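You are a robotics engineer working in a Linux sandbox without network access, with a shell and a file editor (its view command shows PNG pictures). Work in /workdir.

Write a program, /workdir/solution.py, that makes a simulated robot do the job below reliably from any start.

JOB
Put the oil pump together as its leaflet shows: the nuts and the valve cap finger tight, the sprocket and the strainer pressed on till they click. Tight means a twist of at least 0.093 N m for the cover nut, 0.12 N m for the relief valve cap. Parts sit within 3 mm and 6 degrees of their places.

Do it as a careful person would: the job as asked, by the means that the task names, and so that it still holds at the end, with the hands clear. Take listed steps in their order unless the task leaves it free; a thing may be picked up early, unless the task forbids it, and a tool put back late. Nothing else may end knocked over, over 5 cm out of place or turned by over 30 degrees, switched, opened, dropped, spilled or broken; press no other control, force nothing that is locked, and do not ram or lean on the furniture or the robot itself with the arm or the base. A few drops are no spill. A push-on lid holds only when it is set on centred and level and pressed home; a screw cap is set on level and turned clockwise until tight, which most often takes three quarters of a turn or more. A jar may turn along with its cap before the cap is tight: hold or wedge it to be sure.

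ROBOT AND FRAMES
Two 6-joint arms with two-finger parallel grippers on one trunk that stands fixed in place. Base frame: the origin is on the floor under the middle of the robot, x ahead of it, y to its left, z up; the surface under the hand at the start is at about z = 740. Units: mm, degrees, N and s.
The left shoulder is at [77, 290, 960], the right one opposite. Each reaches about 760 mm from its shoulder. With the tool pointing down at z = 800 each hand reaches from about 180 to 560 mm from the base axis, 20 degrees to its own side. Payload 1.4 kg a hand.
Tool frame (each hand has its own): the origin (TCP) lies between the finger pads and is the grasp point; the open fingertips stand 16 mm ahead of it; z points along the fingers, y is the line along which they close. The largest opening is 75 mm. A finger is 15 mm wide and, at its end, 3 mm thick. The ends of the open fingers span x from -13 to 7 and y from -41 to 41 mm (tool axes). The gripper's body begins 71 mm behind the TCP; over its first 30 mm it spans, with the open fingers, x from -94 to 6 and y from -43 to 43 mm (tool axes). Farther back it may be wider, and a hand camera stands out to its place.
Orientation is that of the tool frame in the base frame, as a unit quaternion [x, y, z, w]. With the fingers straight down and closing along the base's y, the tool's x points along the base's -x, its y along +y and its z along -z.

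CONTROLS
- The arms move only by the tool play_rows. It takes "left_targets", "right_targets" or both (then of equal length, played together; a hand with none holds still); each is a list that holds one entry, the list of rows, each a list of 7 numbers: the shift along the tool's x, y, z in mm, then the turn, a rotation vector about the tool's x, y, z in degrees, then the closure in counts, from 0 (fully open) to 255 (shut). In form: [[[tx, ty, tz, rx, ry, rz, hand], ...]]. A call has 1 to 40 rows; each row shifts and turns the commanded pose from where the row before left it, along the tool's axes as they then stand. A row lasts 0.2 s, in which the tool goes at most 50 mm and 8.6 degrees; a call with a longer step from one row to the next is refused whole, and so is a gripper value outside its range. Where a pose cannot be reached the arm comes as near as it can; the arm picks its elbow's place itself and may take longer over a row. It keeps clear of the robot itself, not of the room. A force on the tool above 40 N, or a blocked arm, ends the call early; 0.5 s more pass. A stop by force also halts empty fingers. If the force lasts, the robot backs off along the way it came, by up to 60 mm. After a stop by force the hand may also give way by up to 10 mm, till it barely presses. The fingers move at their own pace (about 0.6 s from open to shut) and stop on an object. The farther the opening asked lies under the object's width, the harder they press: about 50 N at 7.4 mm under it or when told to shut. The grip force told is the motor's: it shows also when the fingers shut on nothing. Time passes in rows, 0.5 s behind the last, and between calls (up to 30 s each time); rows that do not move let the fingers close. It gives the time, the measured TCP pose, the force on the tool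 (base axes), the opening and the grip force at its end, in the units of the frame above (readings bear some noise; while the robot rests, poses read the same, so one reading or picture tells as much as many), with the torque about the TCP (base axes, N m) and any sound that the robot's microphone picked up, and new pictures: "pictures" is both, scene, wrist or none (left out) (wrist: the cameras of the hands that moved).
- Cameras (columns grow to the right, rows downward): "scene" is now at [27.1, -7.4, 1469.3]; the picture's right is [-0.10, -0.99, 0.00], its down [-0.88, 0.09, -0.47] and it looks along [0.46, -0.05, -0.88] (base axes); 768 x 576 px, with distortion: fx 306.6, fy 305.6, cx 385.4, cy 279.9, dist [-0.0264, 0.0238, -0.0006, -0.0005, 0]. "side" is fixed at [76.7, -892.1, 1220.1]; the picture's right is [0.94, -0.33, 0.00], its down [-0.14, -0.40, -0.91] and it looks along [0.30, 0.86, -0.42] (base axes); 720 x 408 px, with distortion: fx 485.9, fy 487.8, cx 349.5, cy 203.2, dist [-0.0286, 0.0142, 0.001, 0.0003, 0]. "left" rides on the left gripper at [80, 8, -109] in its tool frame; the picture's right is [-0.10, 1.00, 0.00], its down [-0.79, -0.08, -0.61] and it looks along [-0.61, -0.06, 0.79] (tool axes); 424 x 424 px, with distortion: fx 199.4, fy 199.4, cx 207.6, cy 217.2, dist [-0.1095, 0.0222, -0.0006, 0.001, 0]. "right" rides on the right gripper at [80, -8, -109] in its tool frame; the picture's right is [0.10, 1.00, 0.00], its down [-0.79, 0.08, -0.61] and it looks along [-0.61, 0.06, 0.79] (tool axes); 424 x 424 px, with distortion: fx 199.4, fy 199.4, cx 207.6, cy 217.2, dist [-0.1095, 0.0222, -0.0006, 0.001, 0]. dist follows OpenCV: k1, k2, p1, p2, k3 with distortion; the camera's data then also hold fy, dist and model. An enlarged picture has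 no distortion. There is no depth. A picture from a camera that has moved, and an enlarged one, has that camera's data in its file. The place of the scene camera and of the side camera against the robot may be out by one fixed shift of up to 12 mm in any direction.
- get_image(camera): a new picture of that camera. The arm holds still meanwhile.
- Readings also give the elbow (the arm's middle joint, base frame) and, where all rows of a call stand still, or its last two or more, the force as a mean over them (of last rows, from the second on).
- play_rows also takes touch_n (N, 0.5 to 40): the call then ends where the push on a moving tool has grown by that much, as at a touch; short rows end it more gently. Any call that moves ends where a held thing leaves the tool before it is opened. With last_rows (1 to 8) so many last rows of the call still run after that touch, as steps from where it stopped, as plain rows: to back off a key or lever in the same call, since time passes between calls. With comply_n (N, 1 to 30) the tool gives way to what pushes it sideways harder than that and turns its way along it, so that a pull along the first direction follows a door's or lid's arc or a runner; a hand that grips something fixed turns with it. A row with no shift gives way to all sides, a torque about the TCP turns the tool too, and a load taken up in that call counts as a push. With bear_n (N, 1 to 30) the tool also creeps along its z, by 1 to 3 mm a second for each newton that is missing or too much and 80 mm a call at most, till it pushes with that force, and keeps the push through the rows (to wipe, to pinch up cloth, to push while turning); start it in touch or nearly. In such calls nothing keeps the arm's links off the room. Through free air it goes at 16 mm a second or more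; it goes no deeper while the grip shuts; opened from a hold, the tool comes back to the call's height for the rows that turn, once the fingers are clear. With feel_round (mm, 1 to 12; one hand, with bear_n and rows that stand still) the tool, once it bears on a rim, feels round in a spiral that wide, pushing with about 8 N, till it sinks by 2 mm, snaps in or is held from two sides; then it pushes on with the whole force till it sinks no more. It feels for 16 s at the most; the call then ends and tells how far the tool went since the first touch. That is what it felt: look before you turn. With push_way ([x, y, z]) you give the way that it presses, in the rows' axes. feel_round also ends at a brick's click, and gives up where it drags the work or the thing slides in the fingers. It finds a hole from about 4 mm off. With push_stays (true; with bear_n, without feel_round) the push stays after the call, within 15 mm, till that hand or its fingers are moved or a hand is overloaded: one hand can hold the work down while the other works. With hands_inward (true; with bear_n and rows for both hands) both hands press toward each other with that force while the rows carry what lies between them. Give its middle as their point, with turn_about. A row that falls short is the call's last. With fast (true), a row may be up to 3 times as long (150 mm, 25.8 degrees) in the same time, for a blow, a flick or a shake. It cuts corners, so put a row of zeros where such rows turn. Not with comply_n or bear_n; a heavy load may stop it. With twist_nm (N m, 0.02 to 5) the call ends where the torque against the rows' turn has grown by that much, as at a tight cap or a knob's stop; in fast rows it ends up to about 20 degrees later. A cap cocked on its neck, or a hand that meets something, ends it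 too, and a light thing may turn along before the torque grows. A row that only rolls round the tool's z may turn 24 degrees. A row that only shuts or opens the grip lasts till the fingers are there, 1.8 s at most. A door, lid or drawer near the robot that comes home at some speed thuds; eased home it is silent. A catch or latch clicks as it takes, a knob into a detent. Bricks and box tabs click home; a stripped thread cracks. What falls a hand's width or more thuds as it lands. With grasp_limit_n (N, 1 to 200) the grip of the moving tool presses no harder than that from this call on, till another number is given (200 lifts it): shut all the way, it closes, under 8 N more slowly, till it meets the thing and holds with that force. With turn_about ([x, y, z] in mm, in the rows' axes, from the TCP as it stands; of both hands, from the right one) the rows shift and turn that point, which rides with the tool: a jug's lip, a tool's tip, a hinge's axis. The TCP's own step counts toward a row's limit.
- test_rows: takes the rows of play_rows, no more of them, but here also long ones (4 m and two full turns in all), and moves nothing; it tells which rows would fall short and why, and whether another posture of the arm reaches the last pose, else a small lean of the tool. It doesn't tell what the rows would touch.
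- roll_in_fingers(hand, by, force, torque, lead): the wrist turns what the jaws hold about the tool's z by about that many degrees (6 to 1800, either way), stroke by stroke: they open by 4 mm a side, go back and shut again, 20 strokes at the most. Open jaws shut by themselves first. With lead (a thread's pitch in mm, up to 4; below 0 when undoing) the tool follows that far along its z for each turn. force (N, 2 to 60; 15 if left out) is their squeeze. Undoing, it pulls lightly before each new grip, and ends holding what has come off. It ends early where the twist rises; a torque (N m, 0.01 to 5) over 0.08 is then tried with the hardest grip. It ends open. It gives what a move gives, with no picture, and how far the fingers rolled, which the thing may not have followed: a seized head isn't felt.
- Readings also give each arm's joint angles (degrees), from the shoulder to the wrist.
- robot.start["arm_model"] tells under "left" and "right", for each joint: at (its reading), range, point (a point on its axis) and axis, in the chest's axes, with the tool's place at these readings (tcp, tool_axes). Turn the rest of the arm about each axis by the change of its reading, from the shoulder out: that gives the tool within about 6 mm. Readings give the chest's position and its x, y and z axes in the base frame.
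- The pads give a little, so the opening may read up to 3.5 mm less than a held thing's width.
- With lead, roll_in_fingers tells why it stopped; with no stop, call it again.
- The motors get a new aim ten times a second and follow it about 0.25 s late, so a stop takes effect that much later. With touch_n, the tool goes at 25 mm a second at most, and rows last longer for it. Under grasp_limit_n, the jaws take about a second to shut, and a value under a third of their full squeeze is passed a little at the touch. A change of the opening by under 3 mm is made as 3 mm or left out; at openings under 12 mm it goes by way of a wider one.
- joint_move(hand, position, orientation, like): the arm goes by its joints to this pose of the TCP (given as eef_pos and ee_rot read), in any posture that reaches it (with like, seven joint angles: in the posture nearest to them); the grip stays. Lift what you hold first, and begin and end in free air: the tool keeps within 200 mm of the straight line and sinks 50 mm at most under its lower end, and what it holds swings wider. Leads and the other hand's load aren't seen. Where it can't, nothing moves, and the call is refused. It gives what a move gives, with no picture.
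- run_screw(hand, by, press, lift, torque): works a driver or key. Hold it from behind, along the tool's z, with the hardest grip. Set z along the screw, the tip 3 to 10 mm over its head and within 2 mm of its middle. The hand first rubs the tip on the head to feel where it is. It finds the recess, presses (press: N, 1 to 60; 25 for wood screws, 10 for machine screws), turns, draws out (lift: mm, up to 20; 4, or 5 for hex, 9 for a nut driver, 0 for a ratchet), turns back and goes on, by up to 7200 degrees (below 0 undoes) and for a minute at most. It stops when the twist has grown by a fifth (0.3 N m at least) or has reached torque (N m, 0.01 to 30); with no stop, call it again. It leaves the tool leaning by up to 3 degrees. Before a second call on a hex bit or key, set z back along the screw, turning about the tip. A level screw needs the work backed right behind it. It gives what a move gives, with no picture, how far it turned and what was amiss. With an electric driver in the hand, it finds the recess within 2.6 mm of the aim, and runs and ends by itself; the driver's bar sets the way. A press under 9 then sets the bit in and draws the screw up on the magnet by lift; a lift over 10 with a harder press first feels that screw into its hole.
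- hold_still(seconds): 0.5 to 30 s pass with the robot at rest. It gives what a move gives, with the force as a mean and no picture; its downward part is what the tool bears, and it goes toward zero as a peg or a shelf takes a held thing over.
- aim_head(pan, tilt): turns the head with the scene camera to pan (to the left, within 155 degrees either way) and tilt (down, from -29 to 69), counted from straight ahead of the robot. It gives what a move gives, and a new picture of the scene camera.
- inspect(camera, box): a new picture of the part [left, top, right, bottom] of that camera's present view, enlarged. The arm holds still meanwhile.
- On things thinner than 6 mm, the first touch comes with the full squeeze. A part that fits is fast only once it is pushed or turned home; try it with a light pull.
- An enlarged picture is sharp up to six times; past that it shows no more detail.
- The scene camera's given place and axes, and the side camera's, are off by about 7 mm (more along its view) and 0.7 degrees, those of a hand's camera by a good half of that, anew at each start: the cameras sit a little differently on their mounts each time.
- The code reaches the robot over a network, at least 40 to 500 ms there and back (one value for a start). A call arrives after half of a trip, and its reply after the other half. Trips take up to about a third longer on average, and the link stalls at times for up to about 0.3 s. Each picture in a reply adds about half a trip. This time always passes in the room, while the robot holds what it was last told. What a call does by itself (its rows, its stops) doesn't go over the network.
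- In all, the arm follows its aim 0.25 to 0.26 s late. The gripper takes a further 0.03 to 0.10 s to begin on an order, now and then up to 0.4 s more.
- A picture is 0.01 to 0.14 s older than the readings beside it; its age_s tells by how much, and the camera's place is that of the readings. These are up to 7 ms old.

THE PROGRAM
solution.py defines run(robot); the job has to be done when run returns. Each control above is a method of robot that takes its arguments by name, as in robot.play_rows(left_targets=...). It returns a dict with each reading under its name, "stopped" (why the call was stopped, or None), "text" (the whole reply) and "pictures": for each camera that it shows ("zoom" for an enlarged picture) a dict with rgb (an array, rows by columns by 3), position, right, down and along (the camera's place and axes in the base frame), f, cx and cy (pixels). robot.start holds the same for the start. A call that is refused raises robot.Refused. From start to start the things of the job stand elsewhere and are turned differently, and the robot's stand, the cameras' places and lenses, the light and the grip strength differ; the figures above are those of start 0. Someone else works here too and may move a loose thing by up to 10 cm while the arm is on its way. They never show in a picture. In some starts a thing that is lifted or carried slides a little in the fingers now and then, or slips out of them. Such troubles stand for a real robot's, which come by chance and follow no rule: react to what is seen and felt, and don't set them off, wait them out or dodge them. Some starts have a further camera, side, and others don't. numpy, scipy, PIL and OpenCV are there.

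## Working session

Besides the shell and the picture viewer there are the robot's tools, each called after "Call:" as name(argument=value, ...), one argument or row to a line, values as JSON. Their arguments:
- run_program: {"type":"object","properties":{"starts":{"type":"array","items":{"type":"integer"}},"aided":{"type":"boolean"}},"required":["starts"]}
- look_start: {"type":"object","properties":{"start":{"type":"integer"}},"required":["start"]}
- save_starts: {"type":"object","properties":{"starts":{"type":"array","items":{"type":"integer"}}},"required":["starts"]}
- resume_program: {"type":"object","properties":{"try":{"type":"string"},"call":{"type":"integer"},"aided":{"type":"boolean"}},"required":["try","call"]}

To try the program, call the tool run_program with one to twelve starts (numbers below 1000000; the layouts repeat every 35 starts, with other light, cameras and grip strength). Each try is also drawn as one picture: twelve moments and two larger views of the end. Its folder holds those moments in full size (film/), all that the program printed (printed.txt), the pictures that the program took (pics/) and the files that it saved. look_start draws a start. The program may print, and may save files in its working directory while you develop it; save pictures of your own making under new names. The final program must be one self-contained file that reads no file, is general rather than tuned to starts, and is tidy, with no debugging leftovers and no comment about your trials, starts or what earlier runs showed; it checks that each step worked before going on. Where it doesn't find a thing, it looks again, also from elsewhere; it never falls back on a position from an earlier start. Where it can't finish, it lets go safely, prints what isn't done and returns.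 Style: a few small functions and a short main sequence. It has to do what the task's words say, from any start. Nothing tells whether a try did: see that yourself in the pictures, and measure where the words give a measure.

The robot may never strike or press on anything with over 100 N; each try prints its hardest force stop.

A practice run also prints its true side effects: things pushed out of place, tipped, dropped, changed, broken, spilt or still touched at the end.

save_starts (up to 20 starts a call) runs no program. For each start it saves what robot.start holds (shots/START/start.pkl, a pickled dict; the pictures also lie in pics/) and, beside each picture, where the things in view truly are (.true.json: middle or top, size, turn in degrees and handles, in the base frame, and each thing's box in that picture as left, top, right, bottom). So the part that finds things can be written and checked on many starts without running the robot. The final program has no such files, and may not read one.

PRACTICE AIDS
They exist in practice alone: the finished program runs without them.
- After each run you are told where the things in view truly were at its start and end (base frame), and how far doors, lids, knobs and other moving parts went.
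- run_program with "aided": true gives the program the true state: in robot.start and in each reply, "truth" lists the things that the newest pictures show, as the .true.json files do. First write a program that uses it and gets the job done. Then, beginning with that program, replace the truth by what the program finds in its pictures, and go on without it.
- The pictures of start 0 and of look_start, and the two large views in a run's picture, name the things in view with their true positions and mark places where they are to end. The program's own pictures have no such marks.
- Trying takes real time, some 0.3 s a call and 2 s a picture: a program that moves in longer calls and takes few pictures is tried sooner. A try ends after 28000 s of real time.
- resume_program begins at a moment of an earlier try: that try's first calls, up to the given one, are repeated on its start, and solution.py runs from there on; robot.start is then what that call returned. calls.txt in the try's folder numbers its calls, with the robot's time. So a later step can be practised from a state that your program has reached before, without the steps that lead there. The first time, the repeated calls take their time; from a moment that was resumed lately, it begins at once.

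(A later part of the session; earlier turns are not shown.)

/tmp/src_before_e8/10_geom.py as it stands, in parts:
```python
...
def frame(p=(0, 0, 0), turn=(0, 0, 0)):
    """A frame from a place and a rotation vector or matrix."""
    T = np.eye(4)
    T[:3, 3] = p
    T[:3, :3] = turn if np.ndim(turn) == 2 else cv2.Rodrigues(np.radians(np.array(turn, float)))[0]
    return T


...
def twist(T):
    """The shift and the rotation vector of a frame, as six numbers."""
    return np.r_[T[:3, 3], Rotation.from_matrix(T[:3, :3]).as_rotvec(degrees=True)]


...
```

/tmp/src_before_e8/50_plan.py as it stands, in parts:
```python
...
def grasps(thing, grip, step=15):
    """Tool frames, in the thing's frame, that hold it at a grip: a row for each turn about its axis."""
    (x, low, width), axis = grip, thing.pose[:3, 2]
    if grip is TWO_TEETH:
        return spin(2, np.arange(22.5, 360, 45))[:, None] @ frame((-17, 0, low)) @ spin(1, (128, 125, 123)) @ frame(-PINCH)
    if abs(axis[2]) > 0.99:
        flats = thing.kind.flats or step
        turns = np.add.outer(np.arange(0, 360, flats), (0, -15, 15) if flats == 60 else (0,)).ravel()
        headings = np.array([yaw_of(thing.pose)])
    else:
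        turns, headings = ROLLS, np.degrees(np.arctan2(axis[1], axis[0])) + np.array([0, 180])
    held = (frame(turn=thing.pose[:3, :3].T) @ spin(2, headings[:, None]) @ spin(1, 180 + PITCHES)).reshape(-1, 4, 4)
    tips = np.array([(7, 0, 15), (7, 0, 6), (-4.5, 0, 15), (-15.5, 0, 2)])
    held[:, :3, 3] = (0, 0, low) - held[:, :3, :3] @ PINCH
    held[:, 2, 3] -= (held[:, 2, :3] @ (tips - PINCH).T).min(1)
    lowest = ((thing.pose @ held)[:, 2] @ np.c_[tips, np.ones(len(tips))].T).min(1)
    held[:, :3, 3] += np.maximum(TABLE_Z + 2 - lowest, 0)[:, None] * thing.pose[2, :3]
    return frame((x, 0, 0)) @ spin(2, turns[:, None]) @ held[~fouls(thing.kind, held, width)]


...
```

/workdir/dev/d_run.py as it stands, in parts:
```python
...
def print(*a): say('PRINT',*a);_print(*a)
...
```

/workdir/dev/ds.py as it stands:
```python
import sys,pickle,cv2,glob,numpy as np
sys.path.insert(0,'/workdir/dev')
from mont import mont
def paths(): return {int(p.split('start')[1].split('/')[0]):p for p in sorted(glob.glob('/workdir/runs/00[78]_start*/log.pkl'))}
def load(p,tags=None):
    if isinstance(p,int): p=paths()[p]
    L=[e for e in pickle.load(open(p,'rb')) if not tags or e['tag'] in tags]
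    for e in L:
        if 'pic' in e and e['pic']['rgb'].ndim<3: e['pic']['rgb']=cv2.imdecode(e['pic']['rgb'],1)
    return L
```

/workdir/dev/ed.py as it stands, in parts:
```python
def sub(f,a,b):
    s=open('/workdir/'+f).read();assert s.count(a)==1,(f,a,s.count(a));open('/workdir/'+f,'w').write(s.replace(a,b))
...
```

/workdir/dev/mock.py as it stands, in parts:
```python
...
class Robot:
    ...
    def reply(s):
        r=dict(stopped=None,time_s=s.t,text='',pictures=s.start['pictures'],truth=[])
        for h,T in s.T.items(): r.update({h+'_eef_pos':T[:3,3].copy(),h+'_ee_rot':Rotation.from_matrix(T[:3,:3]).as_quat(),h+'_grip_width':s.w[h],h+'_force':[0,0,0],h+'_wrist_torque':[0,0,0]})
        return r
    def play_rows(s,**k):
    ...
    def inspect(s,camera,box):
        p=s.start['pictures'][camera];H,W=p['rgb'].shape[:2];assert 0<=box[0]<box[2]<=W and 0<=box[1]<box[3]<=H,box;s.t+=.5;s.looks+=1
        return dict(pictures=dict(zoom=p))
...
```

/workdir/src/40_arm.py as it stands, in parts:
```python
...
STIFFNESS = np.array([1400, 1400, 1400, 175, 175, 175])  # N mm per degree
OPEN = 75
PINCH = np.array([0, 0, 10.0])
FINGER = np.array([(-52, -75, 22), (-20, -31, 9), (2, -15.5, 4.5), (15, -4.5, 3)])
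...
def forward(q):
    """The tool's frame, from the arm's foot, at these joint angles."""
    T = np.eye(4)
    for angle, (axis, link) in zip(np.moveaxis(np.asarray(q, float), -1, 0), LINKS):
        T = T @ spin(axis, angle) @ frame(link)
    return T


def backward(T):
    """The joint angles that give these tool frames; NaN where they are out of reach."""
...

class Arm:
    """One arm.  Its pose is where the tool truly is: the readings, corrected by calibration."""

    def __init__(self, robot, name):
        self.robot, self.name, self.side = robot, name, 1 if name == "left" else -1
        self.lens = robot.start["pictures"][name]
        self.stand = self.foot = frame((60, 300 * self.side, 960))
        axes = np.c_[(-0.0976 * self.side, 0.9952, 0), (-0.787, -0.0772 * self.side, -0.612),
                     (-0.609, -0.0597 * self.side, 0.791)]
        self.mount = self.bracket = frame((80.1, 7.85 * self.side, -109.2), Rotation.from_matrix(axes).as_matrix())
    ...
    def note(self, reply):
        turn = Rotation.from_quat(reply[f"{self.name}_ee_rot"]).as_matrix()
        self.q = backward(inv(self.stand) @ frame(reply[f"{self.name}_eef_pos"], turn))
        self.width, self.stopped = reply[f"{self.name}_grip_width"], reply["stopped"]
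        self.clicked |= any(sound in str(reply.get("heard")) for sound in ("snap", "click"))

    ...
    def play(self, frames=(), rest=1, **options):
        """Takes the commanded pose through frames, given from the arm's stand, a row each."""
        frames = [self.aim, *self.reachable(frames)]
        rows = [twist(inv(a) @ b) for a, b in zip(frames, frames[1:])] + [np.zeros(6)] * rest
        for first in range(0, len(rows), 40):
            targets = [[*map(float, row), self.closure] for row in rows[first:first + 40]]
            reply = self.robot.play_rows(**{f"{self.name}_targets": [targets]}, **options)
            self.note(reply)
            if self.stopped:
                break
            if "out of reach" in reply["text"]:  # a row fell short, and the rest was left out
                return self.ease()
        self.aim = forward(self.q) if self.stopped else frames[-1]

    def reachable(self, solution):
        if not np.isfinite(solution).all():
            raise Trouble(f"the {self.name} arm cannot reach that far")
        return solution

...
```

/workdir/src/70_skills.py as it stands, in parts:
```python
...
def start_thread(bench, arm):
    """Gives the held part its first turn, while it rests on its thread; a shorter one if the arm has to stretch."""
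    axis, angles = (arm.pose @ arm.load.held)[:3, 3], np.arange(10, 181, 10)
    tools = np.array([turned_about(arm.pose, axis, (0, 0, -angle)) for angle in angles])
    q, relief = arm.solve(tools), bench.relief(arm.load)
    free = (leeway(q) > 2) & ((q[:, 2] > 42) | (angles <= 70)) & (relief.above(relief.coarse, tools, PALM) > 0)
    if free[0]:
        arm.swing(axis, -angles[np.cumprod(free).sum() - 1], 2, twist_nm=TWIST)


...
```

Call:
resume_program(
  try="024_start156",
  call=147,
  aided=true,
)

```text
start 156: the program ran to its end; ended at 403 s after 27 calls; force stops 0; side effects: none; picture: runs/025_start156/film.png
truly, at the start (base frame, mm): oil pump body middle [514.0, -159.0, 776.0], turned -4.0 degrees; drive gear middle [521.0, -19.0, 782.0], turned -15.0 degrees; idler gear middle [723.0, 96.0, 753.0], turned 5.0 degrees; pump cover middle [475.0, 242.0, 755.0], turned -31.0 degrees; relief plunger middle [508.0, -482.0, 751.0], turned 165.0 degrees; relief spring middle [704.0, -167.0, 754.0], turned -102.0 degrees; cover nut middle [639.0, -61.0, 746.0], turned -9.0 degrees; cover nut middle [732.0, -287.0, 746.0], turned -127.0 degrees; cover nut middle [492.0, -304.0, 746.0], turned 171.0 degrees; drive sprocket middle [429.0, 25.0, 750.0], turned 2.0 degrees; relief valve cap middle [570.0, -356.0, 749.0], turned -45.0 degrees; pickup strainer middle [408.0, -343.0, 757.0], turned -126.0 degrees; gear board middle [637.0, 210.0, 749.0], turned -90.0 degrees; brake pad box right front ear middle [26.0, -667.0, 741.0], turned to -0.0 degrees (shut 90.0, open 0.0)
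truly, at the end (base frame, mm): oil pump body middle [514.0, -159.0, 776.0], turned -4.0 degrees; drive gear middle [498.0, -158.0, 798.0], turned -28.0 degrees; idler gear middle [723.0, 96.0, 753.0], turned 5.0 degrees; pump cover middle [475.0, 242.0, 755.0], turned -31.0 degrees; relief plunger middle [508.0, -482.0, 751.0], turned 165.0 degrees; relief spring middle [704.0, -167.0, 754.0], turned -102.0 degrees; cover nut middle [639.0, -61.0, 746.0], turned -9.0 degrees; cover nut middle [732.0, -287.0, 746.0], turned -127.0 degrees; cover nut middle [492.0, -304.0, 746.0], turned 171.0 degrees; drive sprocket middle [429.0, 25.0, 750.0], turned 2.0 degrees; relief valve cap middle [570.0, -356.0, 749.0], turned -45.0 degrees; pickup strainer middle [408.0, -343.0, 757.0], turned -126.0 degrees; gear board middle [637.0, 210.0, 749.0], turned -90.0 degrees; oil pump leaflet middle [887.0, -12.0, 873.0], turned -97.0 degrees; brake pad box right front ear middle [26.0, -667.0, 741.0], turned to -0.0 degrees (shut 90.0, open 0.0)
truly, parts that move: brake pad box right front ear turns from 90 (shut) to 0 (open) degrees: -0 at the start, -0 to -0 on the way, -0 at the end; brake pad box right side turns from 90 (shut) to 0 (open) degrees: 0 at the start, 0 to 0 on the way, 0 at the end; brake pad box inner wall turns from 90 (shut) to 0 (open) degrees: 0 at the start, 0 to 0 on the way, 0 at the end; brake pad box wall top turns from 90 (shut) to 0 (open) degrees: -0 at the start, -0 to -0 on the way, -0 at the end
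start 366.1 [716.4, 104.8, 793.5] [79.0, 0.0, 31.2, 20.0] [3.5, -1.3, 0.3]
hold 367.5 [715.1, 105.2, 789.8] [79.0, 0.0, 31.8, 19.7] [3.5, -0.4, 0.3]
hold 368.9 [715.0, 105.3, 789.6] [79.0, 0.0, 31.8, 19.7] [3.4, -0.7, 0.3]
hold 370.2 [714.9, 105.4, 789.4] [79.0, 0.0, 31.8, 19.7] [2.4, -0.5, 1.2]
hold 371.6 [714.9, 105.6, 789.1] [79.0, 0.0, 31.8, 19.7] [2.7, -0.4, -0.4]
hold 372.9 [714.8, 105.6, 788.9] [79.0, 0.0, 31.9, 19.7] [4.0, 0.1, 0.6]
hold 374.3 [714.7, 105.7, 788.8] [79.0, 0.0, 31.9, 19.7] [2.7, -0.8, -0.5]
hold 375.7 [714.6, 105.7, 788.6] [79.0, 0.0, 31.9, 19.7] [3.1, -1.8, -0.4]
hold 377.0 [714.6, 105.8, 788.3] [79.0, 0.0, 31.9, 19.7] [4.1, -0.7, 0.1]
hold 378.4 [714.5, 105.8, 788.2] [79.0, 0.0, 32.0, 19.7] [3.2, -0.2, 0.5]
hold 379.8 [714.4, 105.9, 788.0] [79.0, 0.0, 32.0, 19.7] [2.6, -1.5, 0.6]
hold 381.1 [714.4, 105.9, 787.9] [79.0, 0.0, 32.0, 19.7] [2.7, -0.4, 1.4]
hold 382.5 [714.4, 106.1, 787.8] [79.0, 0.0, 32.0, 19.7] [2.3, -0.6, -0.5]
up 383.9 [706.9, 108.4, 793.9] [73.1, 0.0, 43.1, 13.7] [-3.7, 1.1, 0.2]
hold 385.3 [703.9, 109.2, 790.6] [73.2, 0.0, 43.2, 14.5] [-6.3, 1.2, 0.2]
hold 386.7 [704.1, 109.2, 790.8] [73.2, 0.0, 43.2, 14.5] [-5.8, 1.3, 0.4]
hold 388.0 [704.2, 109.2, 791.0] [73.2, 0.0, 43.1, 14.5] [-4.9, 1.3, -0.4]
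hold 389.4 [704.0, 108.9, 791.3] [73.2, 0.0, 43.1, 14.5] [-5.6, 2.0, -0.3]
up 390.9 [691.8, 113.7, 789.7] [69.4, 0.0, 50.5, 12.1] [3.3, -0.9, -1.7]
hold 392.2 [691.6, 113.5, 789.3] [69.4, 0.0, 50.5, 12.1] [-1.9, -0.2, -0.6]
hold 393.6 [691.7, 113.5, 789.5] [69.4, 0.0, 50.5, 12.1] [-1.4, 0.6, -0.2]
hold 395.0 [691.8, 113.5, 789.7] [69.4, 0.0, 50.4, 12.1] [-2.0, 0.8, -0.9]
hold 396.3 [692.0, 113.5, 789.9] [69.4, 0.0, 50.4, 12.1] [-2.7, -0.6, -1.1]
up 397.8 [686.6, 115.0, 803.7] [65.7, 0.0, 54.9, 10.8] [4.0, -0.9, -0.4]
hold 399.1 [686.5, 115.1, 803.3] [65.7, 0.0, 54.9, 10.8] [2.0, -1.8, -0.9]
hold 400.5 [686.5, 115.1, 803.3] [65.7, 0.0, 54.9, 10.8] [1.7, -0.3, -1.2]
hold 401.9 [686.5, 115.1, 803.4] [65.7, 0.0, 54.9, 10.8] [1.6, -0.4, -0.1]
hold 403.2 [686.5, 115.1, 803.4] [65.7, 0.0, 54.9, 10.8] [1.4, -0.3, -1.1]
```

```bash
cat > /workdir/solution.py <<'E'
def run(robot):
    def show(tag, r):
        print(tag, r.get("time_s"), r.get("left_eef_pos"), r.get("left_joint angles"), [p["position"] for p in r["pictures"].values()])
    show("start", robot.start)
    for k in range(8):
        show("look", robot.inspect(camera="left", box=[150, 150, 290, 290]))
E
```

```text
(no output)
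```

Call:
resume_program(
  try="024_start156",
  call=147,
  aided=true,
)

```text
start 156: the program ran to its end; ended at 371 s after 8 calls; force stops 0; side effects: none; picture: runs/026_start156/film.png
truly, at the start (base frame, mm): oil pump body middle [514.0, -159.0, 776.0], turned -4.0 degrees; drive gear middle [521.0, -19.0, 782.0], turned -15.0 degrees; idler gear middle [723.0, 96.0, 753.0], turned 5.0 degrees; pump cover middle [475.0, 242.0, 755.0], turned -31.0 degrees; relief plunger middle [508.0, -482.0, 751.0], turned 165.0 degrees; relief spring middle [704.0, -167.0, 754.0], turned -102.0 degrees; cover nut middle [639.0, -61.0, 746.0], turned -9.0 degrees; cover nut middle [732.0, -287.0, 746.0], turned -127.0 degrees; cover nut middle [492.0, -304.0, 746.0], turned 171.0 degrees; drive sprocket middle [429.0, 25.0, 750.0], turned 2.0 degrees; relief valve cap middle [570.0, -356.0, 749.0], turned -45.0 degrees; pickup strainer middle [408.0, -343.0, 757.0], turned -126.0 degrees; gear board middle [637.0, 210.0, 749.0], turned -90.0 degrees; brake pad box right front ear middle [26.0, -667.0, 741.0], turned to -0.0 degrees (shut 90.0, open 0.0)
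truly, at the end (base frame, mm): oil pump body middle [514.0, -159.0, 776.0], turned -4.0 degrees; drive gear middle [498.0, -158.0, 798.0], turned -28.0 degrees; idler gear middle [723.0, 96.0, 753.0], turned 5.0 degrees; pump cover middle [475.0, 242.0, 755.0], turned -31.0 degrees; relief plunger middle [508.0, -482.0, 751.0], turned 165.0 degrees; relief spring middle [704.0, -167.0, 754.0], turned -102.0 degrees; cover nut middle [639.0, -61.0, 746.0], turned -9.0 degrees; cover nut middle [732.0, -287.0, 746.0], turned -127.0 degrees; cover nut middle [492.0, -304.0, 746.0], turned 171.0 degrees; drive sprocket middle [429.0, 25.0, 750.0], turned 2.0 degrees; relief valve cap middle [570.0, -356.0, 749.0], turned -45.0 degrees; pickup strainer middle [408.0, -343.0, 757.0], turned -126.0 degrees; gear board middle [637.0, 210.0, 749.0], turned -90.0 degrees; oil pump leaflet middle [887.0, -12.0, 873.0], turned -97.0 degrees; brake pad box right front ear middle [26.0, -667.0, 741.0], turned to -0.0 degrees (shut 90.0, open 0.0)
truly, parts that move: brake pad box right front ear turns from 90 (shut) to 0 (open) degrees: -0 at the start, -0 to -0 on the way, -0 at the end
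start 366.1 [716.4, 104.8, 793.5] [16.3, 79.0, 0.0, 31.2, 20.0, 89.1, 1.2] []
look None None None [array([589.9, 150.4, 805.2])]
look None None None [array([586.7, 151.6, 800.6])]
look None None None [array([586.7, 151.6, 800.5])]
look None None None [array([586.7, 151.6, 800.4])]
look None None None [array([586.6, 151.7, 800.4])]
look None None None [array([586.6, 151.7, 800.3])]
look None None None [array([586.6, 151.7, 800.3])]
look None None None [array([586.5, 151.7, 800.2])]
```

```bash
cd /workdir/dev; ls ../runs/026_start156/pics | head -30; python3 - <<'E'
import cv2,glob,numpy as np
fs=sorted(glob.glob('/workdir/runs/026_start156/pics/*zoom*.png'))[-8:]
ims=[cv2.resize(cv2.imread(f),(300,300)) for f in fs[:5]]
cv2.imwrite('v.png',np.hstack(ims));print(fs[:5])
E
```

```text
179_zoom.json
179_zoom.png
180_zoom.json
180_zoom.png
181_zoom.json
181_zoom.png
182_zoom.json
182_zoom.png
183_zoom.json
183_zoom.png
184_zoom.json
184_zoom.png
185_zoom.json
185_zoom.png
186_zoom.json
186_zoom.png
['/workdir/runs/026_start156/pics/179_zoom.png', '/workdir/runs/026_start156/pics/180_zoom.png', '/workdir/runs/026_start156/pics/181_zoom.png', '/workdir/runs/026_start156/pics/182_zoom.png', '/workdir/runs/026_start156/pics/183_zoom.png']
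```

View /workdir/dev/v.png

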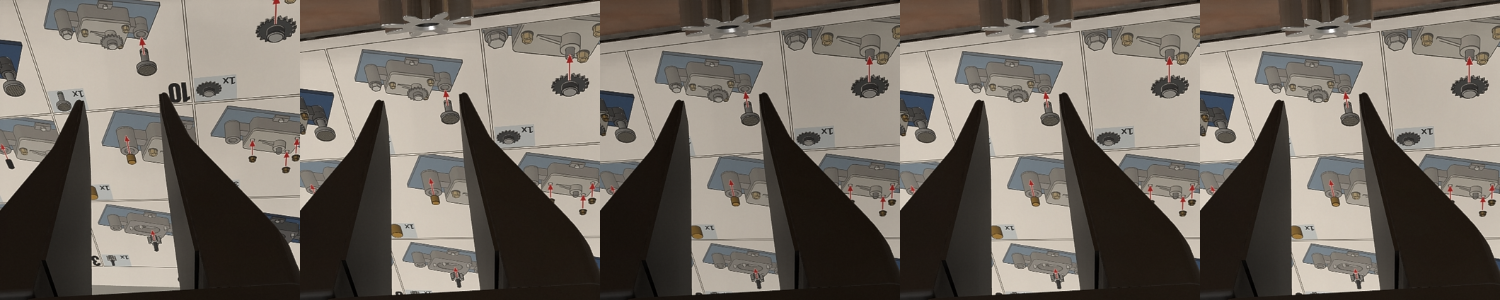

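```bash
cat > /workdir/solution.py <<'E'
import numpy as np
def run(robot):
    robot.hold_still(seconds=2)
    for rest in (1, 1, 4, 4, 7, 7):
        for back, n in ((40, 3), (8, 2)):
            robot.play_rows(left_targets=[[[0, 0, -back / n, 0, 0, 0, 163]] * n + [[0] * 6 + [163]] * 5])
            r = robot.play_rows(left_targets=[[[0, 0, back / n, 0, 0, 0, 163]] * n + [[0] * 6 + [163]] * rest])
            h = robot.hold_still(seconds=1.5)
            print(rest, back, np.round(np.subtract(r["left_eef_pos"], h["left_eef_pos"]), 1), h["left_eef_pos"], h["left_joint angles"][3], r["stopped"])
E
```

```text
(no output)
```

Call:
resume_program(
  try="024_start156",
  call=147,
  aided=true,
)

```text
start 156: the program ran to its end; ended at 452 s after 37 calls; force stops 0; side effects: none; picture: runs/027_start156/film.png
truly, at the start (base frame, mm): oil pump body middle [514.0, -159.0, 776.0], turned -4.0 degrees; drive gear middle [521.0, -19.0, 782.0], turned -15.0 degrees; idler gear middle [723.0, 96.0, 753.0], turned 5.0 degrees; pump cover middle [475.0, 242.0, 755.0], turned -31.0 degrees; relief plunger middle [508.0, -482.0, 751.0], turned 165.0 degrees; relief spring middle [704.0, -167.0, 754.0], turned -102.0 degrees; cover nut middle [639.0, -61.0, 746.0], turned -9.0 degrees; cover nut middle [732.0, -287.0, 746.0], turned -127.0 degrees; cover nut middle [492.0, -304.0, 746.0], turned 171.0 degrees; drive sprocket middle [429.0, 25.0, 750.0], turned 2.0 degrees; relief valve cap middle [570.0, -356.0, 749.0], turned -45.0 degrees; pickup strainer middle [408.0, -343.0, 757.0], turned -126.0 degrees; gear board middle [637.0, 210.0, 749.0], turned -90.0 degrees; brake pad box right front ear middle [26.0, -667.0, 741.0], turned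 to -0.0 degrees (shut 90.0, open 0.0)
truly, at the end (base frame, mm): oil pump body middle [514.0, -159.0, 776.0], turned -4.0 degrees; drive gear middle [498.0, -158.0, 798.0], turned -28.0 degrees; idler gear middle [723.0, 96.0, 753.0], turned 5.0 degrees; pump cover middle [475.0, 242.0, 755.0], turned -31.0 degrees; relief plunger middle [508.0, -482.0, 751.0], turned 165.0 degrees; relief spring middle [704.0, -167.0, 754.0], turned -102.0 degrees; cover nut middle [639.0, -61.0, 746.0], turned -9.0 degrees; cover nut middle [732.0, -287.0, 746.0], turned -127.0 degrees; cover nut middle [492.0, -304.0, 746.0], turned 171.0 degrees; drive sprocket middle [429.0, 25.0, 750.0], turned 2.0 degrees; relief valve cap middle [570.0, -356.0, 749.0], turned -45.0 degrees; pickup strainer middle [408.0, -343.0, 757.0], turned -126.0 degrees; gear board middle [637.0, 210.0, 749.0], turned -90.0 degrees; oil pump leaflet middle [887.0, -12.0, 873.0], turned -97.0 degrees; brake pad box right front ear middle [26.0, -667.0, 741.0], turned to -0.0 degrees (shut 90.0, open 0.0)
truly, parts that move: brake pad box right front ear turns from 90 (shut) to 0 (open) degrees: -0 at the start, -0 to -0 on the way, -0 at the end
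1 40 [-3.4  1.5 -5.5] [709.0, 107.9, 775.5] 33.8 None
1 8 [-0.2  0.  -0.2] [713.1, 107.0, 782.0] 32.3 None
1 40 [ 1.  -0.4  9.4] [707.7, 109.3, 762.0] 31.0 None
1 8 [ 2.2 -0.4  4.3] [711.8, 107.9, 779.5] 32.1 None
4 40 [ 1.8 -0.5  3.1] [706.2, 110.5, 761.9] 32.1 None
4 8 [0.2 0.  0.2] [712.5, 108.1, 782.3] 32.0 None
4 40 [-2.4  0.5 -2.9] [708.7, 108.0, 764.5] 30.5 None
4 8 [0.1 0.  0.1] [711.0, 107.6, 776.1] 31.8 None
7 40 [ 1.4 -0.4  2.4] [709.0, 109.5, 764.5] 30.0 None
7 8 [0.1 0.  0.2] [711.3, 108.6, 778.9] 32.8 None
7 40 [ 1.9 -0.4  3.1] [709.0, 108.0, 765.9] 30.3 None
7 8 [ 0.1 -0.1  0.1] [711.4, 107.6, 776.8] 31.3 None
```

```bash
cd /workdir/dev; sed -n 1,86p ../src/10_geom.py | grep -n -A8 "def twist\|def frame\|def turned_about" | head -60; sed -n 1,40p mock.py
```

```text
29:def frame(p=(0, 0, 0), turn=(0, 0, 0)):
30-    """A frame from a place and a rotation vector or matrix."""
31-    T = np.eye(4)
32-    T[:3, 3] = p
33-    T[:3, :3] = turn if np.ndim(turn) == 2 else cv2.Rodrigues(np.radians(np.array(turn, float)))[0]
34-    return T
35-
36-
37-def spin(axis, angle):
--
52:def twist(T):
53-    """The shift and the rotation vector of a frame, as six numbers."""
54-    return np.r_[T[:3, 3], Rotation.from_matrix(T[:3, :3]).as_rotvec(degrees=True)]
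55-
56-
57-def raised(T, height):
58-    return frame((0, 0, height)) @ T
59-
60-
61:def turned_about(T, point, turn):
62-    return frame(point, turn) @ frame(-np.asarray(point)) @ T
63-
64-
65-def yaw_of(T):
66-    return np.degrees(np.arctan2(T[1, 0], T[0, 0]))
67-
68-
69-def tilt_of(T):
"""crash test: perfect kinematic robot, vision answers with its guess"""
import sys,pickle,glob,json,os,numpy as np
sys.path.insert(0,'/workdir');sys.path.insert(0,'/workdir/dev');os.chdir('/tmp')
import solution as S
from scipy.spatial.transform import Rotation
class Refused(Exception): pass
class Robot:
    Refused=Refused
    def __init__(s,n):
        s.start=pickle.load(open(f'/workdir/shots/{n}/start.pkl','rb'));s.t=0;s.looks=0;s.c=0
        s.start['truth']=[t for f in glob.glob(f'/workdir/shots/{n}/pics/*.true.json') for t in json.load(open(f))['things']]
        s.T={h:S.frame(s.start[h+'_eef_pos'],Rotation.from_quat(s.start[h+'_ee_rot']).as_matrix()) for h in('left','right')};s.w={h:75. for h in s.T}
    def reply(s):
        r=dict(stopped=None,time_s=s.t,text='',pictures=s.start['pictures'],truth=[])
        for h,T in s.T.items(): r.update({h+'_eef_pos':T[:3,3].copy(),h+'_ee_rot':Rotation.from_matrix(T[:3,:3]).as_quat(),h+'_grip_width':s.w[h],h+'_force':[0,0,0],h+'_wrist_torque':[0,0,0]})
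        return r
    def play_rows(s,**k):
        for h in s.T:
            if h+'_targets' in k:
                rows=k[h+'_targets'][0];assert 1<=len(rows)<=40;json.dumps(k);s.t+=.2*len(rows)+.9
                for r in rows:
                    assert np.linalg.norm(r[:3])<=50 and np.linalg.norm(r[3:6])<=8.6*(3 if k.get('fast') else 1),r
                    s.T[h]=s.T[h]@S.frame(r[:3],r[3:6])
                s.w0=dict(s.w) if r[6]!=255 or s.c!=255 else s.w0;s.c=r[6]
                s.w[h]=75*(1-r[6]/255)
                if r[6]==255 and B: s.w[h]=min((t for t in B[0].things if t.kind.grip),key=lambda t:np.linalg.norm(S.apply(t.pose,(t.kind.grip[0],0,t.kind.grip[1]))-S.apply(s.T[h],S.PINCH))).kind.grip[2]-1 if s.w0[h]>60 else s.w0[h]-11
        r=s.reply()
        if 'twist_nm' in k and np.random.rand()<.3: r['stopped']='torque'
        return r
    def joint_move(s,hand,position,orientation): s.t+=1;return s.reply()
    def aim_head(s,**k): return s.reply()
    def inspect(s,camera,box):
        p=s.start['pictures'][camera];H,W=p['rgb'].shape[:2];assert 0<=box[0]<box[2]<=W and 0<=box[1]<box[3]<=H,box;s.t+=.5;s.looks+=1
        return dict(pictures=dict(zoom=p))
B=[];_i=S.Bench.__init__
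def init(s,*a): _i(s,*a);B[:]=[s]
S.Bench.__init__=init
import ds
N=[0]
S.overview=lambda robot:S.stitched([S.View(p) for p in pickle.load(open(f'/tmp/tiles{N[0]}.pkl','rb'))['tiles']])
```

```bash
cd /workdir/dev; export OPENBLAS_NUM_THREADS=1; python3 - <<'E'
from ed import *
f='src/40_arm.py'
sub(f,'''OPEN = 75
''','''STRETCHED = 42  # below this angle of the elbow, the arm is so straight that it is apt to swing
OPEN = 75
''')
sub(f,'''class Arm:
''','''def gently(frames):
    """The frames, with more in between where a stretched arm's elbow would move fast."""
    path, elbows = frames[:1], np.nan_to_num(backward(np.array(frames))[:, 2], nan=20)
    for a, b, ends in zip(frames, frames[1:], zip(elbows, elbows[1:])):
        way, count = twist(inv(a) @ b), 1 + int(np.ptp(ends) / 2.5 * (min(ends) < STRETCHED + 6))
        path += [a @ frame(u * way[:3], u * way[3:]) for u in np.linspace(0, 1, count + 1)[1:]]
    return path


class Arm:
''')
sub(f,'''        frames = [self.aim, *self.reachable(frames)]
''','''        frames = gently([self.aim, *self.reachable(frames)])
''')
sub(f,'''        self.aim = forward(self.q) if self.stopped else frames[-1]
''','''        self.aim = forward(self.q) if self.stopped else frames[-1]
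        if self.q[2] < STRETCHED and not self.stopped:
            self.note(self.robot.hold_still(seconds=0.5))
''')
sub('src/70_skills.py','(q[:, 2] > 42)','(q[:, 2] > STRETCHED)')
sub('dev/mock.py','''    def aim_head(''','''    def hold_still(s,seconds): s.t+=1;return s.reply()
    def aim_head(''')
sub('src/50_plan.py','frame((-17, 0, low))','frame((-18.5, 0, low))')
E
python3 build.py d_log.py d_run.py; python3 build.py lib; python3 build.py d_log.py d_run.py; (timeout 500 python3 mock.py 0 2>&1 | tail -4) & (timeout 500 python3 mock.py 13 2>&1 | tail -4); wait
```

```text
The oil pump is assembled.
MB 308 cpu 45 calls 438 looks 149
start 13 time 1155 looks 149
The oil pump is assembled.
MB 304 cpu 63 calls 542 looks 189
start 0 time 1372 looks 189
```

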